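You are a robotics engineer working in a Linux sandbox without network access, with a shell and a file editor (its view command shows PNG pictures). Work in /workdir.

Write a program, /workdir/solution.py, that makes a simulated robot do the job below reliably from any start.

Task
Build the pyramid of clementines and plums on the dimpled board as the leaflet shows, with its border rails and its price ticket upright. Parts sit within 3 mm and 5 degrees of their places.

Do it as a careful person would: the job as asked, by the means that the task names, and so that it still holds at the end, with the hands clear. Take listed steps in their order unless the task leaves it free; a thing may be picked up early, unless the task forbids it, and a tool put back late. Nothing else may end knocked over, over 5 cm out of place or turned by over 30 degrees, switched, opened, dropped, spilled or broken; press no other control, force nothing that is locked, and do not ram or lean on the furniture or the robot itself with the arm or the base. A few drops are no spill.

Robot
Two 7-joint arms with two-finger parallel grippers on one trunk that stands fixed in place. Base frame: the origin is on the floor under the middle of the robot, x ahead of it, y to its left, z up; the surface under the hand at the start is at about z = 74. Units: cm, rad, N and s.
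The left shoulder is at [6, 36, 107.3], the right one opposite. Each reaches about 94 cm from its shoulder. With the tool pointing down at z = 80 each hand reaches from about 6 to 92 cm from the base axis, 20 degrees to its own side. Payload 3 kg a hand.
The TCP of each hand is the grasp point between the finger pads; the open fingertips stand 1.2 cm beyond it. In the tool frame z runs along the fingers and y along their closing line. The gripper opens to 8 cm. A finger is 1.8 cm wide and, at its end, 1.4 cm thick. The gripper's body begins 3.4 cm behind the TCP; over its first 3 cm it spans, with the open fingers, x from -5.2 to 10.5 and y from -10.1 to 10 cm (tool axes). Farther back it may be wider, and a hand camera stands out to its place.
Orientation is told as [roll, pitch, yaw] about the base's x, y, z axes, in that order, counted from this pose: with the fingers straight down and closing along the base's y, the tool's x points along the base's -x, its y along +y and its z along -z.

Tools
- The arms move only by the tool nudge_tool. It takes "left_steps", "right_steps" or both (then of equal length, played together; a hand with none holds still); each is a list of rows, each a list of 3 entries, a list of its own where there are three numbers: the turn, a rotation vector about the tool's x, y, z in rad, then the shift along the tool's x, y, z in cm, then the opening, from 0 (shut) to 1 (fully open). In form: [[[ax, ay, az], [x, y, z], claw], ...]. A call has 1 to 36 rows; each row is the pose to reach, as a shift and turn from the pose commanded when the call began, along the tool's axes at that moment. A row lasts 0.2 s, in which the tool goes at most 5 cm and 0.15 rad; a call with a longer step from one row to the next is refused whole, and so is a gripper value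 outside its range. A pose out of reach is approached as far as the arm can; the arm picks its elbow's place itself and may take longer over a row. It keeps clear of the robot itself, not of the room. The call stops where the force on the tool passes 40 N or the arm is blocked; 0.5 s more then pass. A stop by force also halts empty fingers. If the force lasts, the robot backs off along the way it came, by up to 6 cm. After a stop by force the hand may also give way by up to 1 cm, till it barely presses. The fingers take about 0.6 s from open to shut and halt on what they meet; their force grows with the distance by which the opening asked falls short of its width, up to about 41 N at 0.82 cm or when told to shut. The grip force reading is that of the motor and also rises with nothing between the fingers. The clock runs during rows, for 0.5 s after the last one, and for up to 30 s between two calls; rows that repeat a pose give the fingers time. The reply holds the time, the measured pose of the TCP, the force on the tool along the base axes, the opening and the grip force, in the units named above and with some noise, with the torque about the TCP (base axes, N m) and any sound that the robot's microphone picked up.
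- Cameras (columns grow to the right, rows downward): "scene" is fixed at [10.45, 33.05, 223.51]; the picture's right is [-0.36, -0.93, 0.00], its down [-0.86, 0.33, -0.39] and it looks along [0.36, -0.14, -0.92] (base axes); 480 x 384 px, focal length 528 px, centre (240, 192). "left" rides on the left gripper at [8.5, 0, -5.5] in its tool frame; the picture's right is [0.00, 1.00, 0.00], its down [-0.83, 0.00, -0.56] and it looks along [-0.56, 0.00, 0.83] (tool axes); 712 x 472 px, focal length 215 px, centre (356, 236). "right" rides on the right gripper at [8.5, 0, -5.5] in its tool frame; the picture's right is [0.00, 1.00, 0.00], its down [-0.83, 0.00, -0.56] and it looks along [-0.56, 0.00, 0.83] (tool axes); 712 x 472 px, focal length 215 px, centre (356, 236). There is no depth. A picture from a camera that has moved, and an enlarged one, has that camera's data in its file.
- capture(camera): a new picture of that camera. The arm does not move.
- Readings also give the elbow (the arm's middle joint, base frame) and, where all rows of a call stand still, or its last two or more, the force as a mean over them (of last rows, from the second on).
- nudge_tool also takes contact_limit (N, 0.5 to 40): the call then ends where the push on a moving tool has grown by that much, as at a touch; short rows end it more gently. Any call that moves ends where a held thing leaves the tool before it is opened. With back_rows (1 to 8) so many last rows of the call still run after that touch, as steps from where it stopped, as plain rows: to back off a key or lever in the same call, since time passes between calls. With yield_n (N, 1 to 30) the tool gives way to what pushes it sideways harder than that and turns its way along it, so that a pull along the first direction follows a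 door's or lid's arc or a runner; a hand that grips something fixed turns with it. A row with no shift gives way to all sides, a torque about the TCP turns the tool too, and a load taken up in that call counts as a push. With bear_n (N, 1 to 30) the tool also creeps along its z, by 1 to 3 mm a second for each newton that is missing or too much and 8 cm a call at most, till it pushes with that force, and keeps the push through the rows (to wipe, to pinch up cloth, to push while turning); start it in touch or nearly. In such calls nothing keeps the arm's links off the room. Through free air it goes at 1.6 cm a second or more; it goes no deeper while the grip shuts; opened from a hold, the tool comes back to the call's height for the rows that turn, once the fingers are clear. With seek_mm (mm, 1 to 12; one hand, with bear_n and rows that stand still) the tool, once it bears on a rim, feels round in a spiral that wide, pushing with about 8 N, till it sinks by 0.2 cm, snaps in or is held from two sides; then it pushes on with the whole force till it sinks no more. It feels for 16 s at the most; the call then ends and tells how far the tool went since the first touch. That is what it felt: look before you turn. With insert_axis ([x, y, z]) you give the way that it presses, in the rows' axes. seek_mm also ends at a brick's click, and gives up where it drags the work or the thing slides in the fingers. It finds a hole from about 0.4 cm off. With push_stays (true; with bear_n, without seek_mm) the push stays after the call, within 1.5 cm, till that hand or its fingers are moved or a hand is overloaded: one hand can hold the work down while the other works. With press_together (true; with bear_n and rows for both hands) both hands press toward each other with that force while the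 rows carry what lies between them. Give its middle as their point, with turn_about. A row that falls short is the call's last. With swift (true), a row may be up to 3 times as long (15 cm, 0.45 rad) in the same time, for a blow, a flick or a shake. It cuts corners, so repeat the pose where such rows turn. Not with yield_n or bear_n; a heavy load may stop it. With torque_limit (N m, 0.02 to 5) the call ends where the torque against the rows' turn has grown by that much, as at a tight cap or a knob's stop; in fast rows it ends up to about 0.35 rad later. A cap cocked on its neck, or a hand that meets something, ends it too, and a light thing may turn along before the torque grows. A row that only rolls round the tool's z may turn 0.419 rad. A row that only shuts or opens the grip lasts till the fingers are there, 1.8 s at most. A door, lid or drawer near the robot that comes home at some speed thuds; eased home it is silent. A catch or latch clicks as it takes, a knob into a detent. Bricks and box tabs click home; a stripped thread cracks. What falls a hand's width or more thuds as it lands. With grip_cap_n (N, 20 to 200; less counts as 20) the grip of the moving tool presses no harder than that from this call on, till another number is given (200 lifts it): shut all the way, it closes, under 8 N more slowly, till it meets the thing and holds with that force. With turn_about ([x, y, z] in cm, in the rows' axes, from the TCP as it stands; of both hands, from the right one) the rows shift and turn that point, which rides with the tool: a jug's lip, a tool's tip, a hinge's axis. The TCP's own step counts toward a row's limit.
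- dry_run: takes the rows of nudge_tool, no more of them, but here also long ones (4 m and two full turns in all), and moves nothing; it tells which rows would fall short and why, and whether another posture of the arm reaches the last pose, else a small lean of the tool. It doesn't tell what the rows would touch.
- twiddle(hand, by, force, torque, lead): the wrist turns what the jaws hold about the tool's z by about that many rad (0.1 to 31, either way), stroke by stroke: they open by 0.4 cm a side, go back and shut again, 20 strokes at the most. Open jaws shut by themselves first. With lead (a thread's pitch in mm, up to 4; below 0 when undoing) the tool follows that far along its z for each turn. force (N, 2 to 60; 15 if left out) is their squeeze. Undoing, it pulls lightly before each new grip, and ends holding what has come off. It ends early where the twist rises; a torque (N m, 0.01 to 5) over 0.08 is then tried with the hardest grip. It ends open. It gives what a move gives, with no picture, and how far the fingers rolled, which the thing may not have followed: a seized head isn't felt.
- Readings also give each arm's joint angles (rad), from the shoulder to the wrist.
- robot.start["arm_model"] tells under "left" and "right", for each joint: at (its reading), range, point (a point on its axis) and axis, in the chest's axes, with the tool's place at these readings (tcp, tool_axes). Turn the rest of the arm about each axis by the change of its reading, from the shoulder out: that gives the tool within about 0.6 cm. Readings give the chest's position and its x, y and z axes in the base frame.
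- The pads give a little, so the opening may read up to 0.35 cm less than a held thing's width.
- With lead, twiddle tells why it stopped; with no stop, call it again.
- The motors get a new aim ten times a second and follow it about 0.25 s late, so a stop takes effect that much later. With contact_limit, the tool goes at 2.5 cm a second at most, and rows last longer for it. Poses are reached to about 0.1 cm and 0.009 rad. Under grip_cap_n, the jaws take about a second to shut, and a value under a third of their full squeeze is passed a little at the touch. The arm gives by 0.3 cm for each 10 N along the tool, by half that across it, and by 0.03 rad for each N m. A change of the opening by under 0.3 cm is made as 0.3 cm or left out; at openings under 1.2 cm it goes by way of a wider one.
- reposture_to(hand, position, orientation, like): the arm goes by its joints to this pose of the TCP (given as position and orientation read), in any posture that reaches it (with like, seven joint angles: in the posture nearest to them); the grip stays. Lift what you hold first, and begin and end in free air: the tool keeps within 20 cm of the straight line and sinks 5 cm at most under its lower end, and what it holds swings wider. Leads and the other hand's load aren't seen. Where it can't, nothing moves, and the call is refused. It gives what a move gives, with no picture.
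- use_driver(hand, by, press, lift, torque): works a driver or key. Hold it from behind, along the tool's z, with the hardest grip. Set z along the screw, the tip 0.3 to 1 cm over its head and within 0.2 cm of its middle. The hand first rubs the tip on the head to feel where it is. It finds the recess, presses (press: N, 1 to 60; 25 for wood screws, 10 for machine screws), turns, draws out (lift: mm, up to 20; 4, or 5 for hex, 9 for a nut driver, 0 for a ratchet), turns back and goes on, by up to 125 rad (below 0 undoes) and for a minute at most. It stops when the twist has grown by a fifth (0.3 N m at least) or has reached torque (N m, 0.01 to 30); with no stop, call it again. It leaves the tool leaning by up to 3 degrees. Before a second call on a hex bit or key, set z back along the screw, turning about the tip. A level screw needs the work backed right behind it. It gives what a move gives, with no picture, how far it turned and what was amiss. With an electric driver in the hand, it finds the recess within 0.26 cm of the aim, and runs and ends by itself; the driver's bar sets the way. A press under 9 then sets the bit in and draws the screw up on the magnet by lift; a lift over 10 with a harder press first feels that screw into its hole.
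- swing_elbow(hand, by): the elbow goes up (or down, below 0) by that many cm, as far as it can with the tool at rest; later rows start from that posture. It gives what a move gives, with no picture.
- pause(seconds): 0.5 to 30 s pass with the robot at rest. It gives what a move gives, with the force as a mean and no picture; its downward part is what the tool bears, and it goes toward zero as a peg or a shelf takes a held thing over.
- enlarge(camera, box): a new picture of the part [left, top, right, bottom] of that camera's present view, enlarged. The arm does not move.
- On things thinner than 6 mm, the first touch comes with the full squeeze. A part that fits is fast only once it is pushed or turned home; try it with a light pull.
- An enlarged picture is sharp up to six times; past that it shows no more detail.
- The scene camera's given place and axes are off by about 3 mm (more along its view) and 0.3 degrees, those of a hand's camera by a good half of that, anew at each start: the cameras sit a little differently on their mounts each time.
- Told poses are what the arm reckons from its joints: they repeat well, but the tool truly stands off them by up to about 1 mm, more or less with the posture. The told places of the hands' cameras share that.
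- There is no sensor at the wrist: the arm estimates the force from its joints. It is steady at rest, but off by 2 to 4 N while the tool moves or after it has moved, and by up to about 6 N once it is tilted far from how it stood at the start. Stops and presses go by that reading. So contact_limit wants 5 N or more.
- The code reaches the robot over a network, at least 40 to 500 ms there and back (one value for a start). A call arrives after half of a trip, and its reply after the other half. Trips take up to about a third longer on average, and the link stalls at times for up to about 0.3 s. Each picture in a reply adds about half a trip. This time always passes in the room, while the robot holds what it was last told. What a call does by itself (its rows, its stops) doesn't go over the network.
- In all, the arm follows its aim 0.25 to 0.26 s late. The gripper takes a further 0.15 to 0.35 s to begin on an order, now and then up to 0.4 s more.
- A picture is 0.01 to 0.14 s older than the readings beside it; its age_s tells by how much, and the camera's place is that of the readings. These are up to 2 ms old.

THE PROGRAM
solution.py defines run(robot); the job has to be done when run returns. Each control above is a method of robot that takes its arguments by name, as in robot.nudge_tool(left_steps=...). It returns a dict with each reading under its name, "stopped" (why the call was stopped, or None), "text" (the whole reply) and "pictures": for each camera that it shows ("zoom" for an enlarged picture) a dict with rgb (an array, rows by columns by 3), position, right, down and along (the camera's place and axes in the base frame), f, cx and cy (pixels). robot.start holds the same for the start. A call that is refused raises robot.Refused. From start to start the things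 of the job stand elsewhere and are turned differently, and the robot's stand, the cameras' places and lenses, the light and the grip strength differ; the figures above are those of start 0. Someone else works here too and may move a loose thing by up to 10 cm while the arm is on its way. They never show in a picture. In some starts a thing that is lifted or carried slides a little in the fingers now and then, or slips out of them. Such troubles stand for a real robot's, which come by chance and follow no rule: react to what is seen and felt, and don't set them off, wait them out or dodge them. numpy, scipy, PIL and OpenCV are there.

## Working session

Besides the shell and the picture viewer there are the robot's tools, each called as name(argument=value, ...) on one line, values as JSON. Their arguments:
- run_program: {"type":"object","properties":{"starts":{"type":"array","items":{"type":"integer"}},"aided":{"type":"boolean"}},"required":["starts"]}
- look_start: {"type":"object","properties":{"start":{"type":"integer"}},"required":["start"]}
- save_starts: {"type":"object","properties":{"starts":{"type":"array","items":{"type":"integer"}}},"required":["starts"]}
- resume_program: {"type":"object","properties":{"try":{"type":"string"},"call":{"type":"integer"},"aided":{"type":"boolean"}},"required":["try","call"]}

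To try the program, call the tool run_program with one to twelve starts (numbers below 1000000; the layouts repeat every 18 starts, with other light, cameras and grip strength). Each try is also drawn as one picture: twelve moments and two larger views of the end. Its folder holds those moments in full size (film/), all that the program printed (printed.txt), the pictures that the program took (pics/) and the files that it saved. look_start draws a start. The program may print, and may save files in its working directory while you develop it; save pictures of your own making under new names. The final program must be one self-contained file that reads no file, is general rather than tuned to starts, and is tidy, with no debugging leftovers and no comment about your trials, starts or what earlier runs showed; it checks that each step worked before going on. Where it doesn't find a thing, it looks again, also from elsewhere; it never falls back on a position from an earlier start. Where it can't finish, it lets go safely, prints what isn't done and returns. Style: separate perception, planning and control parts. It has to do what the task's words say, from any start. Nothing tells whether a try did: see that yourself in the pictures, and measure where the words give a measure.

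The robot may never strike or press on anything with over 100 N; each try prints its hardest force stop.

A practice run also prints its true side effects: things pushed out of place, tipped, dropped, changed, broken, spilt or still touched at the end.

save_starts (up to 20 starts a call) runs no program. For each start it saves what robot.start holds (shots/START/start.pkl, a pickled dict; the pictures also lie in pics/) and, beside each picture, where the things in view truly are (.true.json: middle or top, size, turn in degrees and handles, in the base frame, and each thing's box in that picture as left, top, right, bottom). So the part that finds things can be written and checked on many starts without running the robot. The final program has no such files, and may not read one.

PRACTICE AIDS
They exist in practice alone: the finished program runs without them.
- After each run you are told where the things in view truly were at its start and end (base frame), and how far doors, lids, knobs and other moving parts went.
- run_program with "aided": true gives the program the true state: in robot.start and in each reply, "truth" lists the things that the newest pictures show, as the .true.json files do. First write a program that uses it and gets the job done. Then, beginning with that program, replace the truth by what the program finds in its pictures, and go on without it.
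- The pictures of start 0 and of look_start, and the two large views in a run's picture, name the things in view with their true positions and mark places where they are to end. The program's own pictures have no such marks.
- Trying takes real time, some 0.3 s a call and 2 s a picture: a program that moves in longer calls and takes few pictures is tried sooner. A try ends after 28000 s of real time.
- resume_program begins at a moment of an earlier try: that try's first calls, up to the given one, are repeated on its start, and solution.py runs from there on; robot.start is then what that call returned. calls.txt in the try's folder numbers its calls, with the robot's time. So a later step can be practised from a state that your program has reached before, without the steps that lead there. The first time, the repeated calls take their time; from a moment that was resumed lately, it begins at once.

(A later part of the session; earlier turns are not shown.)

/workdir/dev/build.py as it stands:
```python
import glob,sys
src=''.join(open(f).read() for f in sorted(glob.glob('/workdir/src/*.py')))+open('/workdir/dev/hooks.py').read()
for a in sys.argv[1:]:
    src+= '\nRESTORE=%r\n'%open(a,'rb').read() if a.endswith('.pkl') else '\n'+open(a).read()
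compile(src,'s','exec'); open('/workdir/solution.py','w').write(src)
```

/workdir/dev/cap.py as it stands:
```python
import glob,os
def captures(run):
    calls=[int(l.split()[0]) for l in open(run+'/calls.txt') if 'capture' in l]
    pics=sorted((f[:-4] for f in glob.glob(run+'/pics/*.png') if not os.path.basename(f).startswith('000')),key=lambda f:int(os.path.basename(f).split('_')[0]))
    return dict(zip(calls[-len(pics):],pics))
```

run_program(starts=[321,38,331,332,333,334,335,336,337,338,339,340])

```text
start 321: the program ran to its end; ended at 787 s after 386 calls; force stops 0; side effects: none; picture: runs/058_start321/film.png
truly, at the start (base frame, cm): dimpled display board middle [47.4, 9.4, 76.7], turned 93.0 degrees; green border rail middle [34.9, -16.1, 75.4], turned 70.0 degrees; green border rail middle [42.0, -18.0, 75.4], turned -90.0 degrees; white border rail middle [46.8, -22.2, 75.4], turned -95.0 degrees; white border rail middle [52.4, -18.0, 75.4], turned -90.0 degrees; clementine middle [41.9, 64.5, 76.4], turned 130.0 degrees; clementine middle [33.6, 41.3, 76.4], turned -102.0 degrees; clementine middle [43.6, 35.6, 77.1], turned 95.0 degrees; clementine middle [43.5, 28.7, 77.1], turned 12.0 degrees; clementine middle [60.4, 58.1, 76.4], turned -119.0 degrees; clementine middle [50.3, 42.4, 77.1], turned 48.0 degrees; clementine middle [31.1, 52.9, 76.4], turned -168.0 degrees; clementine middle [73.0, 48.8, 76.4], turned 132.0 degrees; clementine middle [72.1, 37.7, 76.4], turned 67.0 degrees; clementine middle [57.2, 42.4, 77.1], turned -90.0 degrees; plum middle [59.8, -9.6, 77.1], turned 142.0 degrees
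truly, at the end (base frame, cm): dimpled display board middle [45.0, 9.3, 76.7], turned 93.0 degrees; green border rail middle [34.3, 8.8, 77.6], turned 93.0 degrees; green border rail middle [53.0, 9.8, 77.6], turned -87.0 degrees; white border rail middle [44.2, -0.1, 77.6], turned -177.0 degrees; white border rail middle [43.2, 18.6, 77.6], turned -177.0 degrees; clementine middle [49.6, 4.0, 78.3], turned 99.0 degrees; clementine middle [44.0, 3.6, 78.4], turned -64.0 degrees; clementine middle [43.3, 14.9, 78.3], turned 8.0 degrees; clementine middle [38.1, 9.0, 78.3], turned -14.0 degrees; clementine middle [49.0, 15.2, 78.3], turned -114.0 degrees; clementine middle [49.2, 9.5, 78.3], turned 19.0 degrees; clementine middle [38.3, 3.3, 78.3], turned 106.0 degrees; clementine middle [43.7, 9.2, 78.3], turned 89.0 degrees; clementine middle [43.6, 9.2, 84.4], turned 47.0 degrees; clementine middle [37.9, 14.5, 78.3], turned -56.0 degrees; plum middle [40.8, 11.8, 81.3], turned 103.0 degrees
The pyramid is built.

start 38: the program ran to its end; ended at 738 s after 355 calls; force stops 0; side effects: none; picture: runs/058_start38/film.png
truly, at the start (base frame, cm): dimpled display board middle [53.3, 8.1, 76.7], turned -92.0 degrees; green border rail middle [38.8, -16.0, 75.4], turned -89.0 degrees; green border rail middle [47.6, -37.1, 75.4], turned -172.0 degrees; white border rail middle [43.1, -15.7, 75.4], turned -94.0 degrees; white border rail middle [50.7, -22.0, 75.4], turned -97.0 degrees; clementine middle [39.5, 53.1, 76.4], turned 146.0 degrees; clementine middle [79.4, 48.2, 76.4], turned 79.0 degrees; clementine middle [48.9, 36.4, 77.1], turned 96.0 degrees; clementine middle [40.0, 28.2, 76.4], turned -37.0 degrees; clementine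 middle [55.3, 50.1, 77.1], turned -69.0 degrees; clementine middle [55.8, 64.3, 76.4], turned 164.0 degrees; clementine middle [55.5, 36.5, 77.1], turned 58.0 degrees; clementine middle [55.7, 29.7, 77.1], turned -73.0 degrees; clementine middle [74.1, 60.8, 76.4], turned -90.0 degrees; clementine middle [62.2, 43.5, 77.1], turned -89.0 degrees; plum middle [65.3, -9.8, 77.1], turned 145.0 degrees
truly, at the end (base frame, cm): dimpled display board middle [50.1, 8.2, 76.7], turned -92.0 degrees; green border rail middle [60.8, 7.8, 77.6], turned -92.0 degrees; green border rail middle [42.0, 8.4, 77.6], turned -92.0 degrees; white border rail middle [51.7, 17.6, 77.6], turned 178.0 degrees; white border rail middle [51.0, -1.3, 77.6], turned 178.0 degrees; clementine middle [51.4, 8.2, 78.3], turned 144.0 degrees; clementine middle [56.8, 2.3, 78.3], turned 150.0 degrees; clementine middle [51.6, 13.8, 78.3], turned 64.0 degrees; clementine middle [45.8, 8.4, 78.3], turned -39.0 degrees; clementine middle [46.0, 14.1, 78.3], turned -76.0 degrees; clementine middle [51.4, 8.2, 84.2], turned 104.0 degrees; clementine middle [57.0, 7.9, 78.3], turned 115.0 degrees; clementine middle [51.3, 2.5, 78.3], turned -105.0 degrees; clementine middle [57.2, 13.6, 78.3], turned -97.0 degrees; clementine middle [45.6, 2.7, 78.3], turned -122.0 degrees; plum middle [48.5, 5.4, 81.2], turned 144.0 degrees
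The pyramid is built.

start 331: the program ran to its end; ended at 860 s after 370 calls; force stops 0; side effects: none; picture: runs/058_start331/film.png
truly, at the start (base frame, cm): dimpled display board middle [47.0, -2.5, 76.7], turned -95.0 degrees; green border rail middle [36.5, -30.3, 75.4], turned -91.0 degrees; green border rail middle [41.9, -28.9, 75.4], turned -82.0 degrees; white border rail middle [47.7, -31.0, 75.4], turned -86.0 degrees; white border rail middle [53.1, -29.2, 75.4], turned -84.0 degrees; clementine middle [34.1, 19.1, 76.4], turned 123.0 degrees; clementine middle [42.0, 34.5, 77.1], turned -160.0 degrees; clementine middle [32.3, 36.7, 76.4], turned 117.0 degrees; clementine middle [42.0, 20.8, 77.1], turned 13.0 degrees; clementine middle [74.0, 30.8, 76.4], turned -20.0 degrees; clementine middle [53.6, 51.0, 76.4], turned -107.0 degrees; clementine middle [34.4, 44.7, 76.4], turned 48.0 degrees; clementine middle [48.8, 20.8, 77.1], turned -74.0 degrees; clementine middle [41.8, 50.2, 76.4], turned -157.0 degrees; clementine middle [73.0, 43.7, 76.4], turned 46.0 degrees; plum middle [60.3, -19.8, 77.1], turned 145.0 degrees
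truly, at the end (base frame, cm): dimpled display board middle [45.2, -2.5, 76.7], turned -95.0 degrees; green border rail middle [55.8, -3.3, 77.6], turned 85.0 degrees; green border rail middle [37.1, -1.9, 77.6], turned -95.0 degrees; white border rail middle [47.3, 6.7, 77.6], turned -5.0 degrees; white border rail middle [45.7, -12.0, 77.6], turned -5.0 degrees; clementine middle [40.8, -2.1, 78.3], turned 118.0 degrees; clementine middle [52.1, -3.1, 78.3], turned -102.0 degrees; clementine middle [40.4, -7.8, 78.3], turned 25.0 degrees; clementine middle [46.8, 3.0, 78.3], turned 6.0 degrees; clementine middle [46.4, -2.5, 84.3], turned -49.0 degrees; clementine middle [52.6, 2.5, 78.3], turned -110.0 degrees; clementine middle [41.3, 3.5, 78.3], turned 84.0 degrees; clementine middle [46.0, -8.2, 78.3], turned -155.0 degrees; clementine middle [46.5, -2.6, 78.3], turned -162.0 degrees; clementine middle [51.6, -8.7, 78.3], turned 89.0 degrees; plum middle [43.4, -5.2, 81.2], turned 141.0 degrees
The pyramid is built.

start 332: the program ran to its end; ended at 801 s after 358 calls; force stops 0; side effects: none; picture: runs/058_start332/film.png
truly, at the start (base frame, cm): dimpled display board middle [56.6, -5.1, 76.7], turned 93.0 degrees; green border rail middle [46.0, -42.9, 75.4], turned -77.0 degrees; green border rail middle [52.6, -33.8, 75.4], turned -87.0 degrees; white border rail middle [57.5, -32.0, 75.4], turned -89.0 degrees; white border rail middle [62.4, -33.0, 75.4], turned -90.0 degrees; clementine middle [43.9, 37.8, 76.4], turned -180.0 degrees; clementine middle [52.3, 29.0, 77.1], turned -159.0 degrees; clementine middle [52.6, 22.2, 77.1], turned 96.0 degrees; clementine middle [41.8, 10.6, 76.4], turned 2.0 degrees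; clementine middle [51.9, 46.7, 76.4], turned 58.0 degrees; clementine middle [65.7, 47.4, 76.4], turned 99.0 degrees; clementine middle [42.9, 20.7, 76.4], turned 141.0 degrees; clementine middle [59.4, 15.6, 77.1], turned -73.0 degrees; clementine middle [82.9, 32.4, 76.4], turned 6.0 degrees; clementine middle [65.9, 29.3, 77.1], turned -89.0 degrees; plum middle [68.5, -23.8, 77.1], turned 146.0 degrees
truly, at the end (base frame, cm): dimpled display board middle [55.5, -5.2, 76.7], turned 93.0 degrees; green border rail middle [63.5, -4.8, 77.6], turned -87.0 degrees; green border rail middle [44.8, -5.7, 77.6], turned -87.0 degrees; white border rail middle [53.7, 4.1, 77.6], turned -177.0 degrees; white border rail middle [54.5, -14.6, 77.6], turned -177.0 degrees; clementine middle [54.2, -5.3, 78.3], turned -176.0 degrees; clementine middle [48.3, 0.1, 78.3], turned -99.0 degrees; clementine middle [54.5, -11.0, 78.3], turned 99.0 degrees; clementine middle [48.5, -5.6, 78.3], turned 14.0 degrees; clementine middle [60.0, -10.7, 78.3], turned 62.0 degrees; clementine middle [54.1, -5.2, 84.2], turned 57.0 degrees; clementine middle [59.8, -5.0, 78.3], turned -157.0 degrees; clementine middle [53.9, 0.3, 78.3], turned -129.0 degrees; clementine middle [59.5, 0.7, 78.3], turned -28.0 degrees; clementine middle [48.8, -11.1, 78.3], turned -179.0 degrees; plum middle [51.1, -2.6, 81.3], turned 146.0 degrees
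The pyramid is built.

start 333: the program ran to its end; ended at 753 s after 377 calls; force stops 0; side effects: none; picture: runs/058_start333/film.png
truly, at the start (base frame, cm): dimpled display board middle [53.6, 8.0, 76.7], turned -94.0 degrees; green border rail middle [41.2, -20.3, 75.4], turned -80.0 degrees; green border rail middle [47.9, -19.8, 75.4], turned -90.0 degrees; white border rail middle [52.9, -16.9, 75.4], turned -93.0 degrees; white border rail middle [57.4, -18.0, 75.4], turned -90.0 degrees; clementine middle [47.4, 49.1, 77.1], turned -157.0 degrees; clementine middle [78.9, 52.9, 76.4], turned 58.0 degrees; clementine middle [48.2, 35.5, 77.1], turned 98.0 degrees; clementine middle [48.5, 28.6, 77.1], turned 16.0 degrees; clementine middle [54.1, 49.4, 77.1], turned -67.0 degrees; clementine middle [60.8, 62.6, 76.4], turned 112.0 degrees; clementine middle [54.9, 35.8, 77.1], turned 60.0 degrees; clementine middle [39.0, 25.9, 76.4], turned 10.0 degrees; clementine middle [43.2, 59.5, 76.4], turned -75.0 degrees; clementine middle [39.2, 43.4, 76.4], turned 35.0 degrees; plum middle [65.3, -9.9, 77.1], turned 145.0 degrees
truly, at the end (base frame, cm): dimpled display board middle [50.0, 8.2, 76.7], turned -94.0 degrees; green border rail middle [41.9, 8.7, 77.6], turned -94.0 degrees; green border rail middle [60.7, 7.4, 77.6], turned -94.0 degrees; white border rail middle [50.7, -1.2, 77.6], turned -4.0 degrees; white border rail middle [51.9, 17.4, 77.6], turned -4.0 degrees; clementine middle [46.1, 14.1, 78.3], turned -73.0 degrees; clementine middle [56.5, 2.1, 78.3], turned 100.0 degrees; clementine middle [51.7, 13.7, 78.3], turned 64.0 degrees; clementine middle [51.0, 2.5, 78.3], turned -20.0 degrees; clementine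 middle [51.3, 8.2, 78.3], turned -72.0 degrees; clementine middle [51.3, 8.1, 84.2], turned 63.0 degrees; clementine middle [57.0, 7.7, 78.3], turned 115.0 degrees; clementine middle [45.7, 8.5, 78.3], turned 7.0 degrees; clementine middle [57.3, 13.3, 78.3], turned -77.0 degrees; clementine middle [45.4, 2.8, 78.3], turned 2.0 degrees; plum middle [48.3, 5.4, 81.2], turned 142.0 degrees
The pyramid is built.

start 334: the program ran to its end; ended at 760 s after 360 calls; force stops 0; side effects: none; picture: runs/058_start334/film.png
truly, at the start (base frame, cm): dimpled display board middle [53.1, 8.0, 76.7], turned -90.0 degrees; green border rail middle [42.4, -16.9, 75.4], turned -90.0 degrees; green border rail middle [47.0, -23.9, 75.4], turned -87.0 degrees; white border rail middle [52.0, -23.3, 75.4], turned -90.0 degrees; white border rail middle [57.3, -22.6, 75.4], turned -85.0 degrees; clementine middle [46.5, 59.4, 76.4], turned 161.0 degrees; clementine middle [77.5, 42.2, 76.4], turned -142.0 degrees; clementine middle [47.0, 32.6, 77.1], turned 95.0 degrees; clementine middle [47.0, 25.8, 77.1], turned 13.0 degrees; clementine middle [53.8, 46.2, 77.1], turned -71.0 degrees; clementine middle [39.3, 49.1, 76.4], turned 21.0 degrees; clementine middle [38.0, 32.4, 76.4], turned 57.0 degrees; clementine middle [53.8, 25.8, 77.1], turned -74.0 degrees; clementine middle [70.2, 54.3, 76.4], turned 19.0 degrees; clementine middle [60.6, 39.4, 77.1], turned -90.0 degrees; plum middle [65.3, -14.9, 77.1], turned 145.0 degrees
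truly, at the end (base frame, cm): dimpled display board middle [50.1, 8.1, 76.7], turned -89.0 degrees; green border rail middle [60.8, 8.2, 77.6], turned -89.0 degrees; green border rail middle [41.9, 8.0, 77.6], turned -89.0 degrees; white border rail middle [51.5, -1.3, 77.6], turned -179.0 degrees; white border rail middle [51.2, 17.5, 77.6], turned 1.0 degrees; clementine middle [51.3, 8.2, 84.3], turned 88.0 degrees; clementine middle [51.4, 2.4, 78.3], turned 97.0 degrees; clementine middle [45.8, 8.0, 78.3], turned 42.0 degrees; clementine middle [45.8, 2.5, 78.3], turned -67.0 degrees; clementine middle [51.3, 8.1, 78.3], turned 20.0 degrees; clementine middle [57.0, 8.1, 78.3], turned 118.0 degrees; clementine middle [51.2, 13.7, 78.3], turned -131.0 degrees; clementine middle [57.0, 2.5, 78.3], turned 22.0 degrees; clementine middle [45.7, 13.7, 78.3], turned -29.0 degrees; plum middle [48.4, 10.9, 81.4], turned 145.0 degrees; plum middle [54.1, 5.4, 81.3], turned 22.0 degrees
The pyramid is built.

start 335: the program ran to its end; ended at 750 s after 365 calls; force stops 0; side effects: none; picture: runs/058_start335/film.png
truly, at the start (base frame, cm): dimpled display board middle [54.4, 2.0, 76.7], turned -93.0 degrees; green border rail middle [39.9, -25.3, 75.4], turned 91.0 degrees; green border rail middle [46.1, -24.5, 75.4], turned -103.0 degrees; white border rail middle [53.3, -27.7, 75.4], turned -87.0 degrees; white border rail middle [57.4, -28.0, 75.4], turned -90.0 degrees; clementine middle [37.4, 20.3, 76.4], turned 36.0 degrees; clementine middle [68.2, 52.9, 76.4], turned -173.0 degrees; clementine middle [38.9, 34.4, 76.4], turned -118.0 degrees; clementine middle [39.3, 42.3, 76.4], turned -88.0 degrees; clementine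 middle [54.9, 40.2, 77.1], turned -69.0 degrees; clementine middle [55.7, 52.8, 76.4], turned 179.0 degrees; clementine middle [55.2, 26.6, 77.1], turned 58.0 degrees; clementine middle [55.4, 19.8, 77.1], turned -72.0 degrees; clementine middle [77.0, 31.0, 76.4], turned -168.0 degrees; clementine middle [61.8, 33.6, 77.1], turned -88.0 degrees; plum middle [65.0, -22.6, 77.1], turned 142.0 degrees
truly, at the end (base frame, cm): dimpled display board middle [50.2, 2.1, 76.7], turned -92.0 degrees; green border rail middle [60.9, 1.6, 77.6], turned 88.0 degrees; green border rail middle [42.1, 2.4, 77.6], turned -92.0 degrees; white border rail middle [51.9, 11.4, 77.6], turned -3.0 degrees; white border rail middle [51.2, -7.4, 77.6], turned -3.0 degrees; clementine middle [51.3, -3.6, 78.3], turned -26.0 degrees; clementine middle [51.5, 2.0, 84.3], turned 124.0 degrees; clementine middle [45.8, -3.3, 78.3], turned -129.0 degrees; clementine middle [56.9, -3.8, 78.3], turned -94.0 degrees; clementine middle [46.2, 7.9, 78.3], turned -75.0 degrees; clementine middle [57.4, 7.4, 78.3], turned -178.0 degrees; clementine middle [51.9, 7.7, 78.3], turned 56.0 degrees; clementine middle [46.0, 2.2, 78.3], turned -45.0 degrees; clementine middle [51.6, 2.0, 78.3], turned -150.0 degrees; clementine middle [57.2, 1.8, 78.3], turned -29.0 degrees; plum middle [48.6, -0.7, 81.4], turned 139.0 degrees
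The pyramid is built.

start 336: the program ran to its end; ended at 368 s after 137 calls; force stops 0; side effects: none; picture: runs/058_start336/film.png
truly, at the start (base frame, cm): dimpled display board middle [51.6, 10.5, 76.7], turned -92.0 degrees; green border rail middle [39.0, -14.9, 75.4], turned -100.0 degrees; green border rail middle [47.0, -16.2, 75.4], turned -91.0 degrees; white border rail middle [52.0, -17.0, 75.4], turned -86.0 degrees; white border rail middle [57.8, -37.9, 75.4], turned -96.0 degrees; clementine middle [62.1, 63.2, 76.4], turned -109.0 degrees; clementine middle [43.1, 57.1, 76.4], turned -80.0 degrees; clementine middle [77.1, 46.8, 76.4], turned -151.0 degrees; clementine middle [40.7, 32.6, 76.4], turned -83.0 degrees; clementine middle [51.6, 61.7, 76.4], turned -68.0 degrees; clementine middle [39.4, 42.2, 76.4], turned 101.0 degrees; clementine middle [54.3, 36.9, 77.1], turned 56.0 degrees; clementine middle [54.3, 30.1, 77.1], turned -74.0 degrees; clementine middle [77.5, 57.1, 76.4], turned -159.0 degrees; clementine middle [61.1, 43.7, 77.1], turned -90.0 degrees; plum middle [58.7, -12.2, 76.4], turned 11.0 degrees
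truly, at the end (base frame, cm): dimpled display board middle [49.9, 10.5, 76.7], turned -92.0 degrees; green border rail middle [41.8, 10.9, 77.6], turned -92.0 degrees; green border rail middle [60.6, 10.1, 77.6], turned -93.0 degrees; white border rail middle [50.8, 1.2, 77.6], turned -2.0 degrees; white border rail middle [53.9, -37.2, 75.0], turned -104.0 degrees; clementine middle [62.1, 63.2, 76.4], turned -109.0 degrees; clementine middle [43.1, 57.1, 76.4], turned -80.0 degrees; clementine middle [77.1, 46.8, 76.4], turned -151.0 degrees; clementine middle [40.7, 32.6, 76.4], turned -83.0 degrees; clementine middle [51.6, 61.7, 76.4], turned -68.0 degrees; clementine middle [39.4, 42.2, 76.4], turned 101.0 degrees; clementine middle [54.3, 36.9, 77.1], turned 56.0 degrees; clementine middle [54.3, 30.1, 77.1], turned -74.0 degrees; clementine middle [77.5, 57.1, 76.4], turned -159.0 degrees; clementine middle [61.1, 43.7, 77.1], turned -90.0 degrees; plum middle [58.7, -12.2, 76.4], turned 11.0 degrees
Not finished: the white rail could not be put in its place.  Still to be placed: white rail, clementine, clementine, clementine, clementine, clementine, clementine, clementine, clementine, clementine, plum, plum, plum, plum, clementine, ticket.

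start 337: the program ran to its end; ended at 735 s after 353 calls; force stops 0; side effects: none; picture: runs/058_start337/film.png
truly, at the start (base frame, cm): dimpled display board middle [50.3, 12.2, 76.7], turned -86.0 degrees; green border rail middle [40.6, -15.6, 75.4], turned -87.0 degrees; green border rail middle [46.0, -18.3, 75.4], turned -85.0 degrees; white border rail middle [52.6, -20.4, 75.4], turned -89.0 degrees; white border rail middle [57.4, -18.0, 75.4], turned -90.0 degrees; clementine middle [47.0, 51.3, 77.1], turned -161.0 degrees; clementine middle [37.6, 49.3, 76.4], turned 9.0 degrees; clementine middle [53.7, 63.2, 76.4], turned 28.0 degrees; clementine middle [78.4, 38.7, 76.4], turned 58.0 degrees; clementine middle [42.0, 61.4, 76.4], turned 16.0 degrees; clementine middle [39.3, 39.8, 76.4], turned 23.0 degrees; clementine middle [77.5, 47.8, 76.4], turned -138.0 degrees; clementine middle [53.8, 30.8, 77.1], turned -74.0 degrees; clementine middle [60.5, 51.2, 77.1], turned -73.0 degrees; clementine middle [38.5, 28.5, 76.4], turned -84.0 degrees; plum middle [73.1, -35.2, 76.4], turned 13.0 degrees
truly, at the end (base frame, cm): dimpled display board middle [50.2, 12.2, 76.7], turned -86.0 degrees; green border rail middle [42.2, 11.5, 77.6], turned -86.0 degrees; green border rail middle [60.9, 12.9, 77.6], turned -86.0 degrees; white border rail middle [52.2, 3.0, 77.6], turned -175.0 degrees; white border rail middle [50.9, 21.6, 77.6], turned -176.0 degrees; clementine middle [46.4, 6.2, 78.3], turned 117.0 degrees; clementine middle [45.5, 17.4, 78.3], turned 75.0 degrees; clementine middle [56.7, 18.3, 78.3], turned 18.0 degrees; clementine middle [51.5, 12.1, 84.3], turned 46.0 degrees; clementine middle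 [57.5, 7.0, 78.3], turned 15.0 degrees; clementine middle [51.9, 6.6, 78.3], turned 28.0 degrees; clementine middle [51.5, 12.2, 78.3], turned -180.0 degrees; clementine middle [51.1, 17.9, 78.3], turned -143.0 degrees; clementine middle [57.1, 12.7, 78.3], turned -8.0 degrees; clementine middle [45.9, 11.9, 78.3], turned -77.0 degrees; plum middle [54.5, 9.6, 81.2], turned -26.0 degrees
The pyramid is built.

start 338: the program ran to its end; ended at 889 s after 366 calls; force stops 0; side effects: none; picture: runs/058_start338/film.png
truly, at the start (base frame, cm): dimpled display board middle [48.2, 8.6, 76.7], turned 88.0 degrees; green border rail middle [42.5, -15.4, 75.4], turned -86.0 degrees; green border rail middle [47.8, -18.5, 75.4], turned -92.0 degrees; white border rail middle [52.2, -18.0, 75.4], turned -90.0 degrees; white border rail middle [58.3, -19.9, 75.4], turned -93.0 degrees; clementine middle [40.7, 60.7, 76.4], turned -155.0 degrees; clementine middle [47.0, 44.5, 77.1], turned -160.0 degrees; clementine middle [47.0, 37.6, 77.1], turned 95.0 degrees; clementine middle [41.4, 27.7, 76.4], turned 62.0 degrees; clementine middle [78.5, 40.6, 76.4], turned 169.0 degrees; clementine middle [53.7, 44.5, 77.1], turned 49.0 degrees; clementine middle [78.3, 56.6, 76.4], turned 77.0 degrees; clementine middle [52.3, 22.2, 76.4], turned -3.0 degrees; clementine middle [54.4, 62.6, 76.4], turned -20.0 degrees; clementine middle [60.6, 44.5, 77.1], turned -90.0 degrees; plum middle [46.8, -37.3, 76.4], turned -53.0 degrees
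truly, at the end (base frame, cm): dimpled display board middle [48.2, 8.6, 76.7], turned 88.0 degrees; green border rail middle [37.6, 8.9, 77.6], turned -91.0 degrees; green border rail middle [56.3, 8.5, 77.6], turned -92.0 degrees; white border rail middle [46.7, -0.7, 77.6], turned -2.0 degrees; white border rail middle [47.2, 18.1, 77.6], turned 178.0 degrees; clementine middle [47.0, 8.7, 78.3], turned -157.0 degrees; clementine middle [41.2, 3.3, 78.3], turned 167.0 degrees; clementine middle [47.1, 14.2, 78.3], turned 94.0 degrees; clementine middle [46.7, 3.1, 78.3], turned 6.0 degrees; clementine middle [47.0, 8.7, 84.3], turned 148.0 degrees; clementine middle [52.5, 8.5, 78.3], turned 76.0 degrees; clementine middle [52.4, 2.8, 78.4], turned 124.0 degrees; clementine middle [41.2, 8.9, 78.3], turned 73.0 degrees; clementine middle [52.7, 14.1, 78.3], turned -36.0 degrees; clementine middle [41.5, 14.5, 78.3], turned -93.0 degrees; plum middle [44.0, 6.1, 81.3], turned -57.0 degrees
The pyramid is built.

start 339: the program ran to its end; ended at 765 s after 376 calls; force stops 0; side effects: none; picture: runs/058_start339/film.png
truly, at the start (base frame, cm): dimpled display board middle [47.4, 9.4, 76.7], turned 93.0 degrees; green border rail middle [34.9, -16.1, 75.4], turned 70.0 degrees; green border rail middle [42.0, -18.0, 75.4], turned -90.0 degrees; white border rail middle [46.8, -22.2, 75.4], turned -95.0 degrees; white border rail middle [52.4, -18.0, 75.4], turned -90.0 degrees; clementine middle [41.9, 64.5, 76.4], turned 130.0 degrees; clementine middle [33.6, 41.3, 76.4], turned -102.0 degrees; clementine middle [43.6, 35.6, 77.1], turned 95.0 degrees; clementine middle [43.5, 28.7, 77.1], turned 12.0 degrees; clementine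 middle [60.4, 58.1, 76.4], turned -119.0 degrees; clementine middle [50.3, 42.4, 77.1], turned 48.0 degrees; clementine middle [31.1, 52.9, 76.4], turned -168.0 degrees; clementine middle [73.0, 48.8, 76.4], turned 132.0 degrees; clementine middle [72.1, 37.7, 76.4], turned 67.0 degrees; clementine middle [57.2, 42.4, 77.1], turned -90.0 degrees; plum middle [59.8, -9.6, 77.1], turned 142.0 degrees
truly, at the end (base frame, cm): dimpled display board middle [45.0, 9.4, 76.7], turned 94.0 degrees; green border rail middle [34.3, 8.8, 77.6], turned 94.0 degrees; green border rail middle [53.0, 10.0, 77.6], turned -87.0 degrees; white border rail middle [44.3, 0.0, 77.6], turned -176.0 degrees; white border rail middle [43.1, 18.7, 77.6], turned -176.0 degrees; clementine middle [49.7, 4.1, 78.3], turned 101.0 degrees; clementine middle [44.1, 3.7, 78.4], turned -63.0 degrees; clementine middle [43.3, 15.0, 78.3], turned 7.0 degrees; clementine middle [38.2, 9.0, 78.3], turned -14.0 degrees; clementine middle [49.0, 15.3, 78.3], turned -113.0 degrees; clementine middle [49.2, 9.7, 78.3], turned 21.0 degrees; clementine middle [38.5, 3.4, 78.3], turned 110.0 degrees; clementine middle [43.7, 9.3, 78.3], turned 90.0 degrees; clementine middle [43.6, 9.4, 84.3], turned 52.0 degrees; clementine middle [37.8, 14.5, 78.3], turned -57.0 degrees; plum middle [40.7, 12.0, 81.3], turned 102.0 degrees
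The pyramid is built.

start 340: the program ran to its end; ended at 885 s after 382 calls; force stops 0; side effects: none; picture: runs/058_start340/film.png
truly, at the start (base frame, cm): dimpled display board middle [59.5, 1.0, 76.7], turned -90.0 degrees; green border rail middle [57.2, -28.9, 75.4], turned -98.0 degrees; green border rail middle [51.9, -32.6, 75.4], turned -89.0 degrees; white border rail middle [43.5, -3.0, 75.4], turned -92.0 degrees; white border rail middle [62.6, -28.6, 75.4], turned -91.0 degrees; clementine middle [56.4, 52.4, 76.4], turned 8.0 degrees; clementine middle [46.3, 35.3, 76.4], turned 24.0 degrees; clementine middle [52.0, 27.6, 77.1], turned 95.0 degrees; clementine middle [52.0, 20.8, 77.1], turned 13.0 degrees; clementine middle [58.7, 41.2, 77.1], turned -71.0 degrees; clementine middle [42.6, 17.8, 76.4], turned -40.0 degrees; clementine middle [82.3, 37.9, 76.4], turned -8.0 degrees; clementine middle [82.5, 30.8, 76.4], turned -94.0 degrees; clementine middle [46.6, 50.2, 76.4], turned -21.0 degrees; clementine middle [70.3, 53.3, 76.4], turned 0.0 degrees; plum middle [74.9, -47.6, 76.4], turned 87.0 degrees
truly, at the end (base frame, cm): dimpled display board middle [55.3, 1.0, 76.7], turned -90.0 degrees; green border rail middle [47.2, 1.1, 77.6], turned -90.0 degrees; green border rail middle [66.0, 0.9, 77.6], turned 90.0 degrees; white border rail middle [56.6, 10.4, 77.6], turned -180.0 degrees; white border rail middle [56.5, -8.4, 77.6], turned 180.0 degrees; clementine middle [56.5, 1.0, 78.3], turned 10.0 degrees; clementine middle [56.6, 6.5, 78.3], turned 95.0 degrees; clementine middle [56.6, -4.7, 78.3], turned -108.0 degrees; clementine middle [50.9, -4.7, 78.4], turned -99.0 degrees; clementine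 middle [50.9, 1.0, 78.3], turned -41.0 degrees; clementine middle [56.5, 1.0, 84.3], turned -8.0 degrees; clementine middle [62.1, 6.7, 78.3], turned -82.0 degrees; clementine middle [51.0, 6.7, 78.3], turned -17.0 degrees; clementine middle [62.2, -4.6, 78.3], turned -10.0 degrees; plum middle [59.4, 3.8, 81.4], turned 28.0 degrees; plum middle [53.7, -1.8, 81.3], turned -2.0 degrees
The pyramid is built.
```

View /workdir/runs/058_start336/film.png

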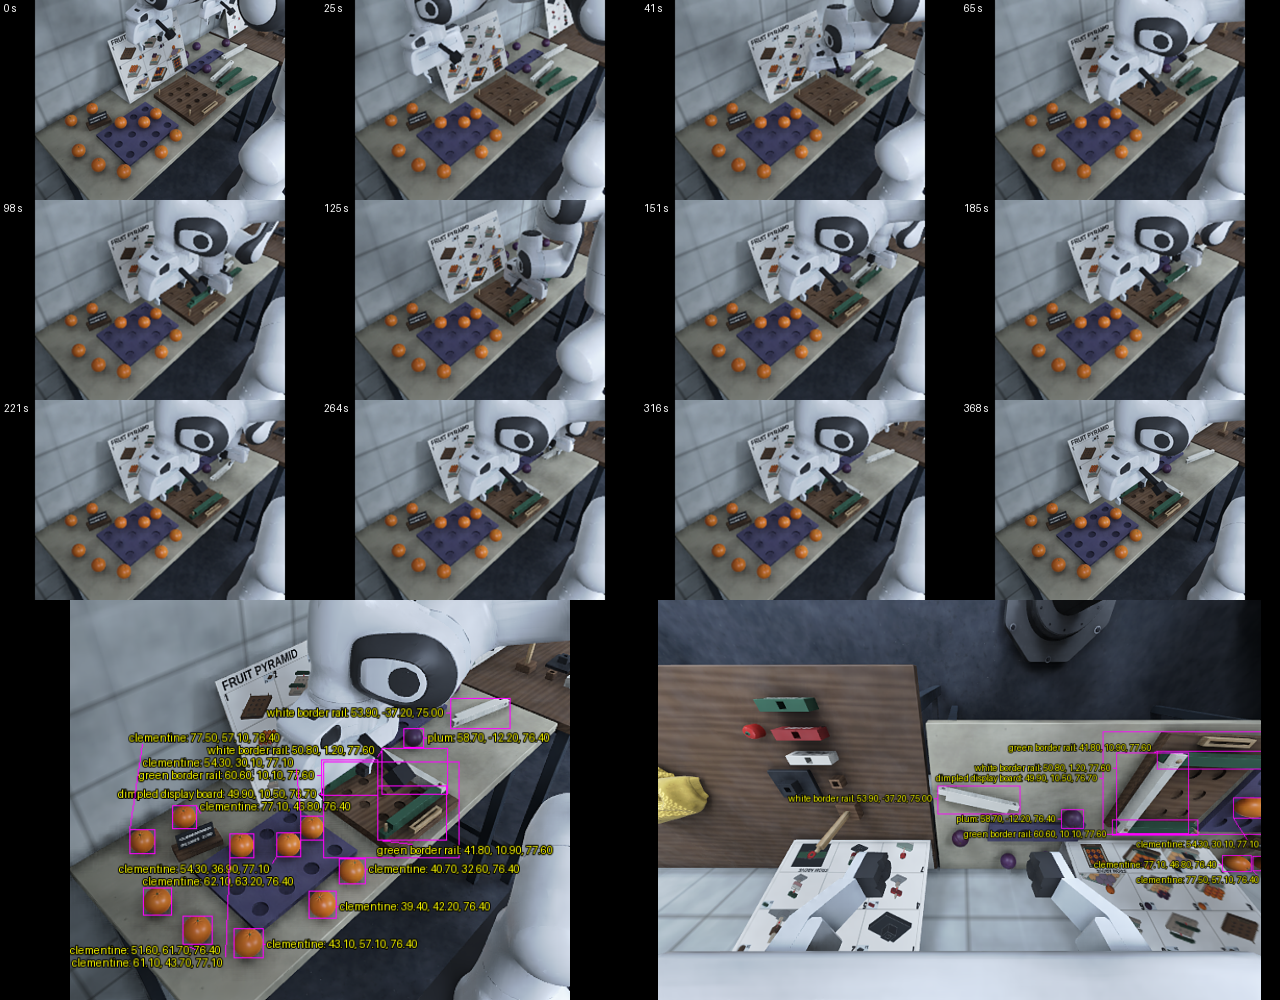

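```bash
cd /workdir && awk '{printf "%s:%s:%s ", $1,$2,substr($4,1,1)}' runs/058_start336/calls.txt | cut -c700-; echo; ls runs/058_start336/pics | tr '\n' ' ' | sed 's/[0-9a-z_]*\.json //g'; cat dev/show.py
```

```text
69:186.0:n 70:186.3:c 71:187.8:n 72:191.7:n 73:193.2:n 74:194.8:n 75:198.3:n 76:199.8:n 77:200.1:c 78:201.6:n 79:201.9:c 80:203.4:n 81:209.6:n 82:210.0:c 83:211.7:n 84:213.3:n 85:213.7:c 86:218.3:n 87:219.6:n 88:221.0:n 89:221.4:c 90:222.9:n 91:226.7:n 92:228.1:n 93:229.8:n 94:231.1:n 95:235.8:n 96:237.0:n 97:237.4:c 98:238.9:n 99:239.3:c 100:240.8:n 101:247.1:n 102:247.4:c 103:249.0:n 104:250.7:n 105:251.0:c 106:257.4:n 107:258.7:n 108:259.9:n 109:260.2:c 110:264.2:n 111:265.7:n 112:267.5:n 113:269.8:p 114:272.6:p 115:277.3:n 116:279.2:n 117:279.5:c 118:299.6:n 119:300.0:c 120:305.5:n 121:305.8:c 122:310.8:n 123:311.1:c 124:316.0:n 125:316.3:c 126:321.4:n 127:321.8:c 128:326.8:n 129:327.1:c 130:346.8:n 131:347.1:c 132:352.6:n 133:352.9:c 134:358.0:n 135:358.3:c 136:364.2:n 137:367.7:n 

000_left.png 000_right.png 000_scene.png 002_left.png 005_right.png 008_left.png 010_right.png 015_left.png 018_left.png 020_left.png 023_left.png 029_right.png 031_right.png 034_right.png 038_right.png 048_right.png 052_right.png 055_right.png 062_left.png 070_left.png 075_right.png 087_right.png 091_right.png 099_right.png 101_right.png 105_right.png 108_right.png 113_right.png 122_right.png 124_right.png 127_right.png 131_right.png 135_right.png 145_right.png 148_right.png 150_right.png 152_right.png 155_right.png 157_right.png 159_right.png 162_right.png 164_right.png 166_right.png import sys; sys.path.insert(0,'/workdir/dev')
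from cap import captures
from PIL import Image, ImageDraw
run=sys.argv[1]; C=captures('/workdir/runs/'+run)
ims=[]
for n in sys.argv[2:]:
    k=min(C,key=lambda c:abs(c-int(n))); im=Image.open(C[k]+'.png').convert('RGB').rotate(180); ImageDraw.Draw(im).text((5,5),str(k),fill=(255,255,0)); ims.append(im)
cols=min(len(ims),2); W=Image.new('RGB',(712*cols,472*((len(ims)+1)//2)))
for i,im in enumerate(ims): W.paste(im,(712*(i%2),472*(i//2)))
W.save('/tmp/a.png')
```

```bash
cd /workdir && python3 dev/show.py 058_start336 85 89 97 102 109 117 119 121
```

```text
(no output)
```

View /tmp/a.png

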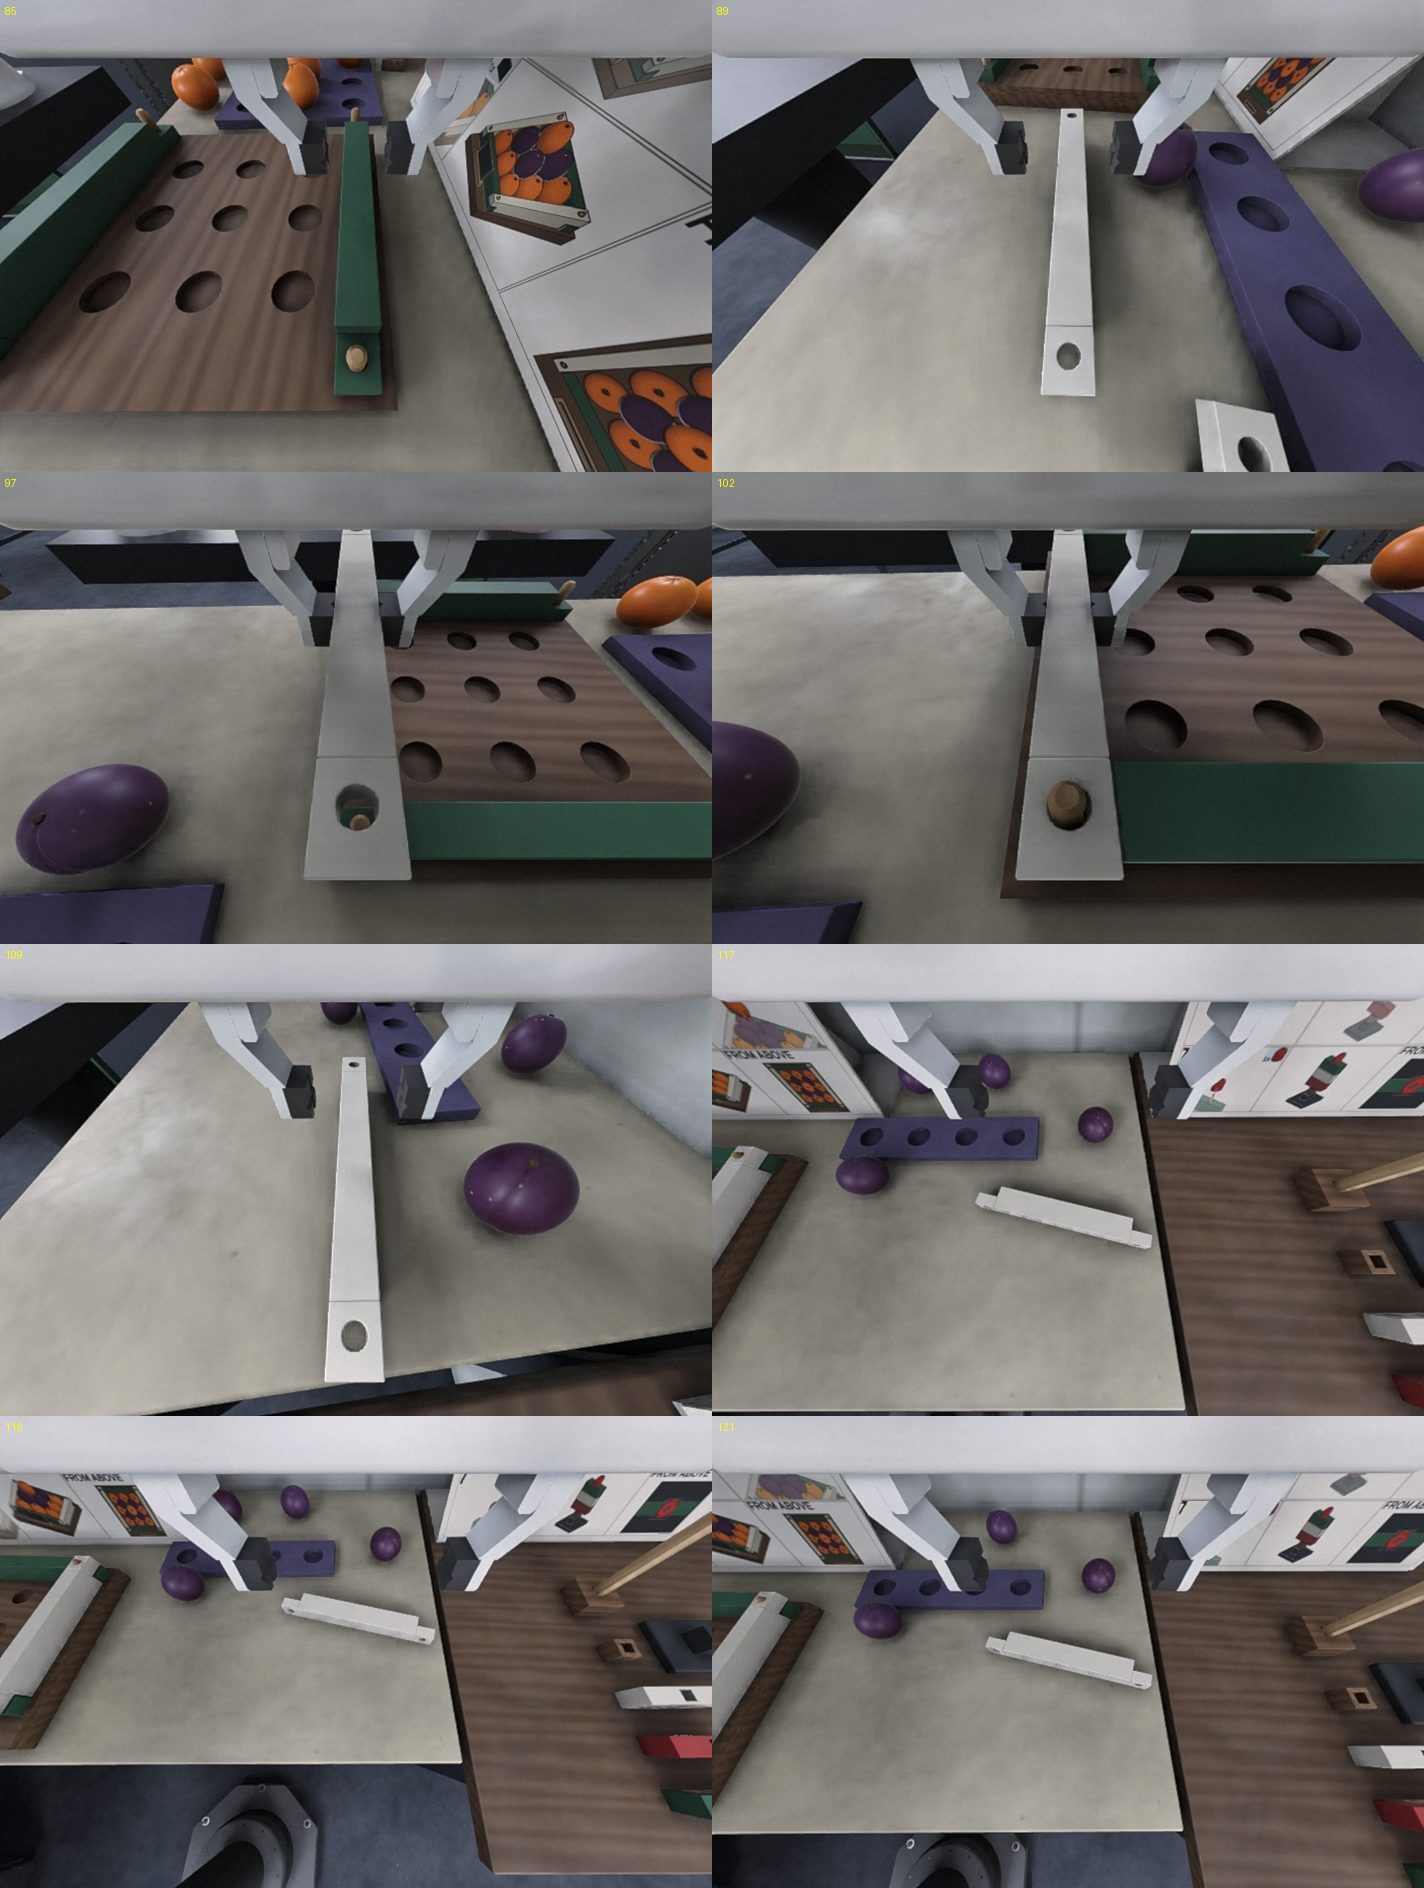

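```bash
cd /workdir && python3 dev/build.py && cat dev/cap.py
```

```text
import glob,os
def captures(run):
    calls=[int(l.split()[0]) for l in open(run+'/calls.txt') if 'capture' in l]
    pics=sorted((f[:-4] for f in glob.glob(run+'/pics/*.png') if not os.path.basename(f).startswith('000')),key=lambda f:int(os.path.basename(f).split('_')[0]))
    return dict(zip(calls[-len(pics):],pics))
```

run_program(starts=[336])

```text
start 336: the program ran to its end; ended at 882 s after 382 calls; force stops 0; side effects: none; picture: runs/059_start336/film.png
truly, at the start (base frame, cm): dimpled display board middle [51.6, 10.5, 76.7], turned -92.0 degrees; green border rail middle [39.0, -14.9, 75.4], turned -100.0 degrees; green border rail middle [47.0, -16.2, 75.4], turned -91.0 degrees; white border rail middle [52.0, -17.0, 75.4], turned -86.0 degrees; white border rail middle [57.8, -37.9, 75.4], turned -96.0 degrees; clementine middle [62.1, 63.2, 76.4], turned -109.0 degrees; clementine middle [43.1, 57.1, 76.4], turned -80.0 degrees; clementine middle [77.1, 46.8, 76.4], turned -151.0 degrees; clementine middle [40.7, 32.6, 76.4], turned -83.0 degrees; clementine middle [51.6, 61.7, 76.4], turned -68.0 degrees; clementine middle [39.4, 42.2, 76.4], turned 101.0 degrees; clementine middle [54.3, 36.9, 77.1], turned 56.0 degrees; clementine middle [54.3, 30.1, 77.1], turned -74.0 degrees; clementine middle [77.5, 57.1, 76.4], turned -159.0 degrees; clementine middle [61.1, 43.7, 77.1], turned -90.0 degrees; plum middle [58.7, -12.2, 76.4], turned 11.0 degrees
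truly, at the end (base frame, cm): dimpled display board middle [49.8, 10.5, 76.7], turned -92.0 degrees; green border rail middle [41.7, 10.8, 77.6], turned -92.0 degrees; green border rail middle [60.5, 10.1, 77.6], turned -92.0 degrees; white border rail middle [50.8, 1.1, 77.6], turned -2.0 degrees; white border rail middle [51.5, 19.9, 77.6], turned 178.0 degrees; clementine middle [51.0, 10.5, 84.1], turned -168.0 degrees; clementine middle [45.7, 16.4, 78.3], turned -86.0 degrees; clementine middle [51.1, 10.4, 78.3], turned 176.0 degrees; clementine middle [50.9, 4.8, 78.3], turned -144.0 degrees; clementine middle [56.9, 15.9, 78.3], turned -72.0 degrees; clementine middle [45.2, 5.1, 78.3], turned 69.0 degrees; clementine middle [51.3, 16.1, 78.3], turned 52.0 degrees; clementine middle [45.5, 10.7, 78.3], turned -46.0 degrees; clementine middle [56.5, 4.7, 78.4], turned -111.0 degrees; clementine middle [56.7, 10.2, 78.3], turned -33.0 degrees; plum middle [48.0, 7.7, 81.4], turned 10.0 degrees
[96 224] lost white rail [ 58.67 -38.04  74.  ]
The pyramid is built.
SUMMARY 382 calls 882 s
```

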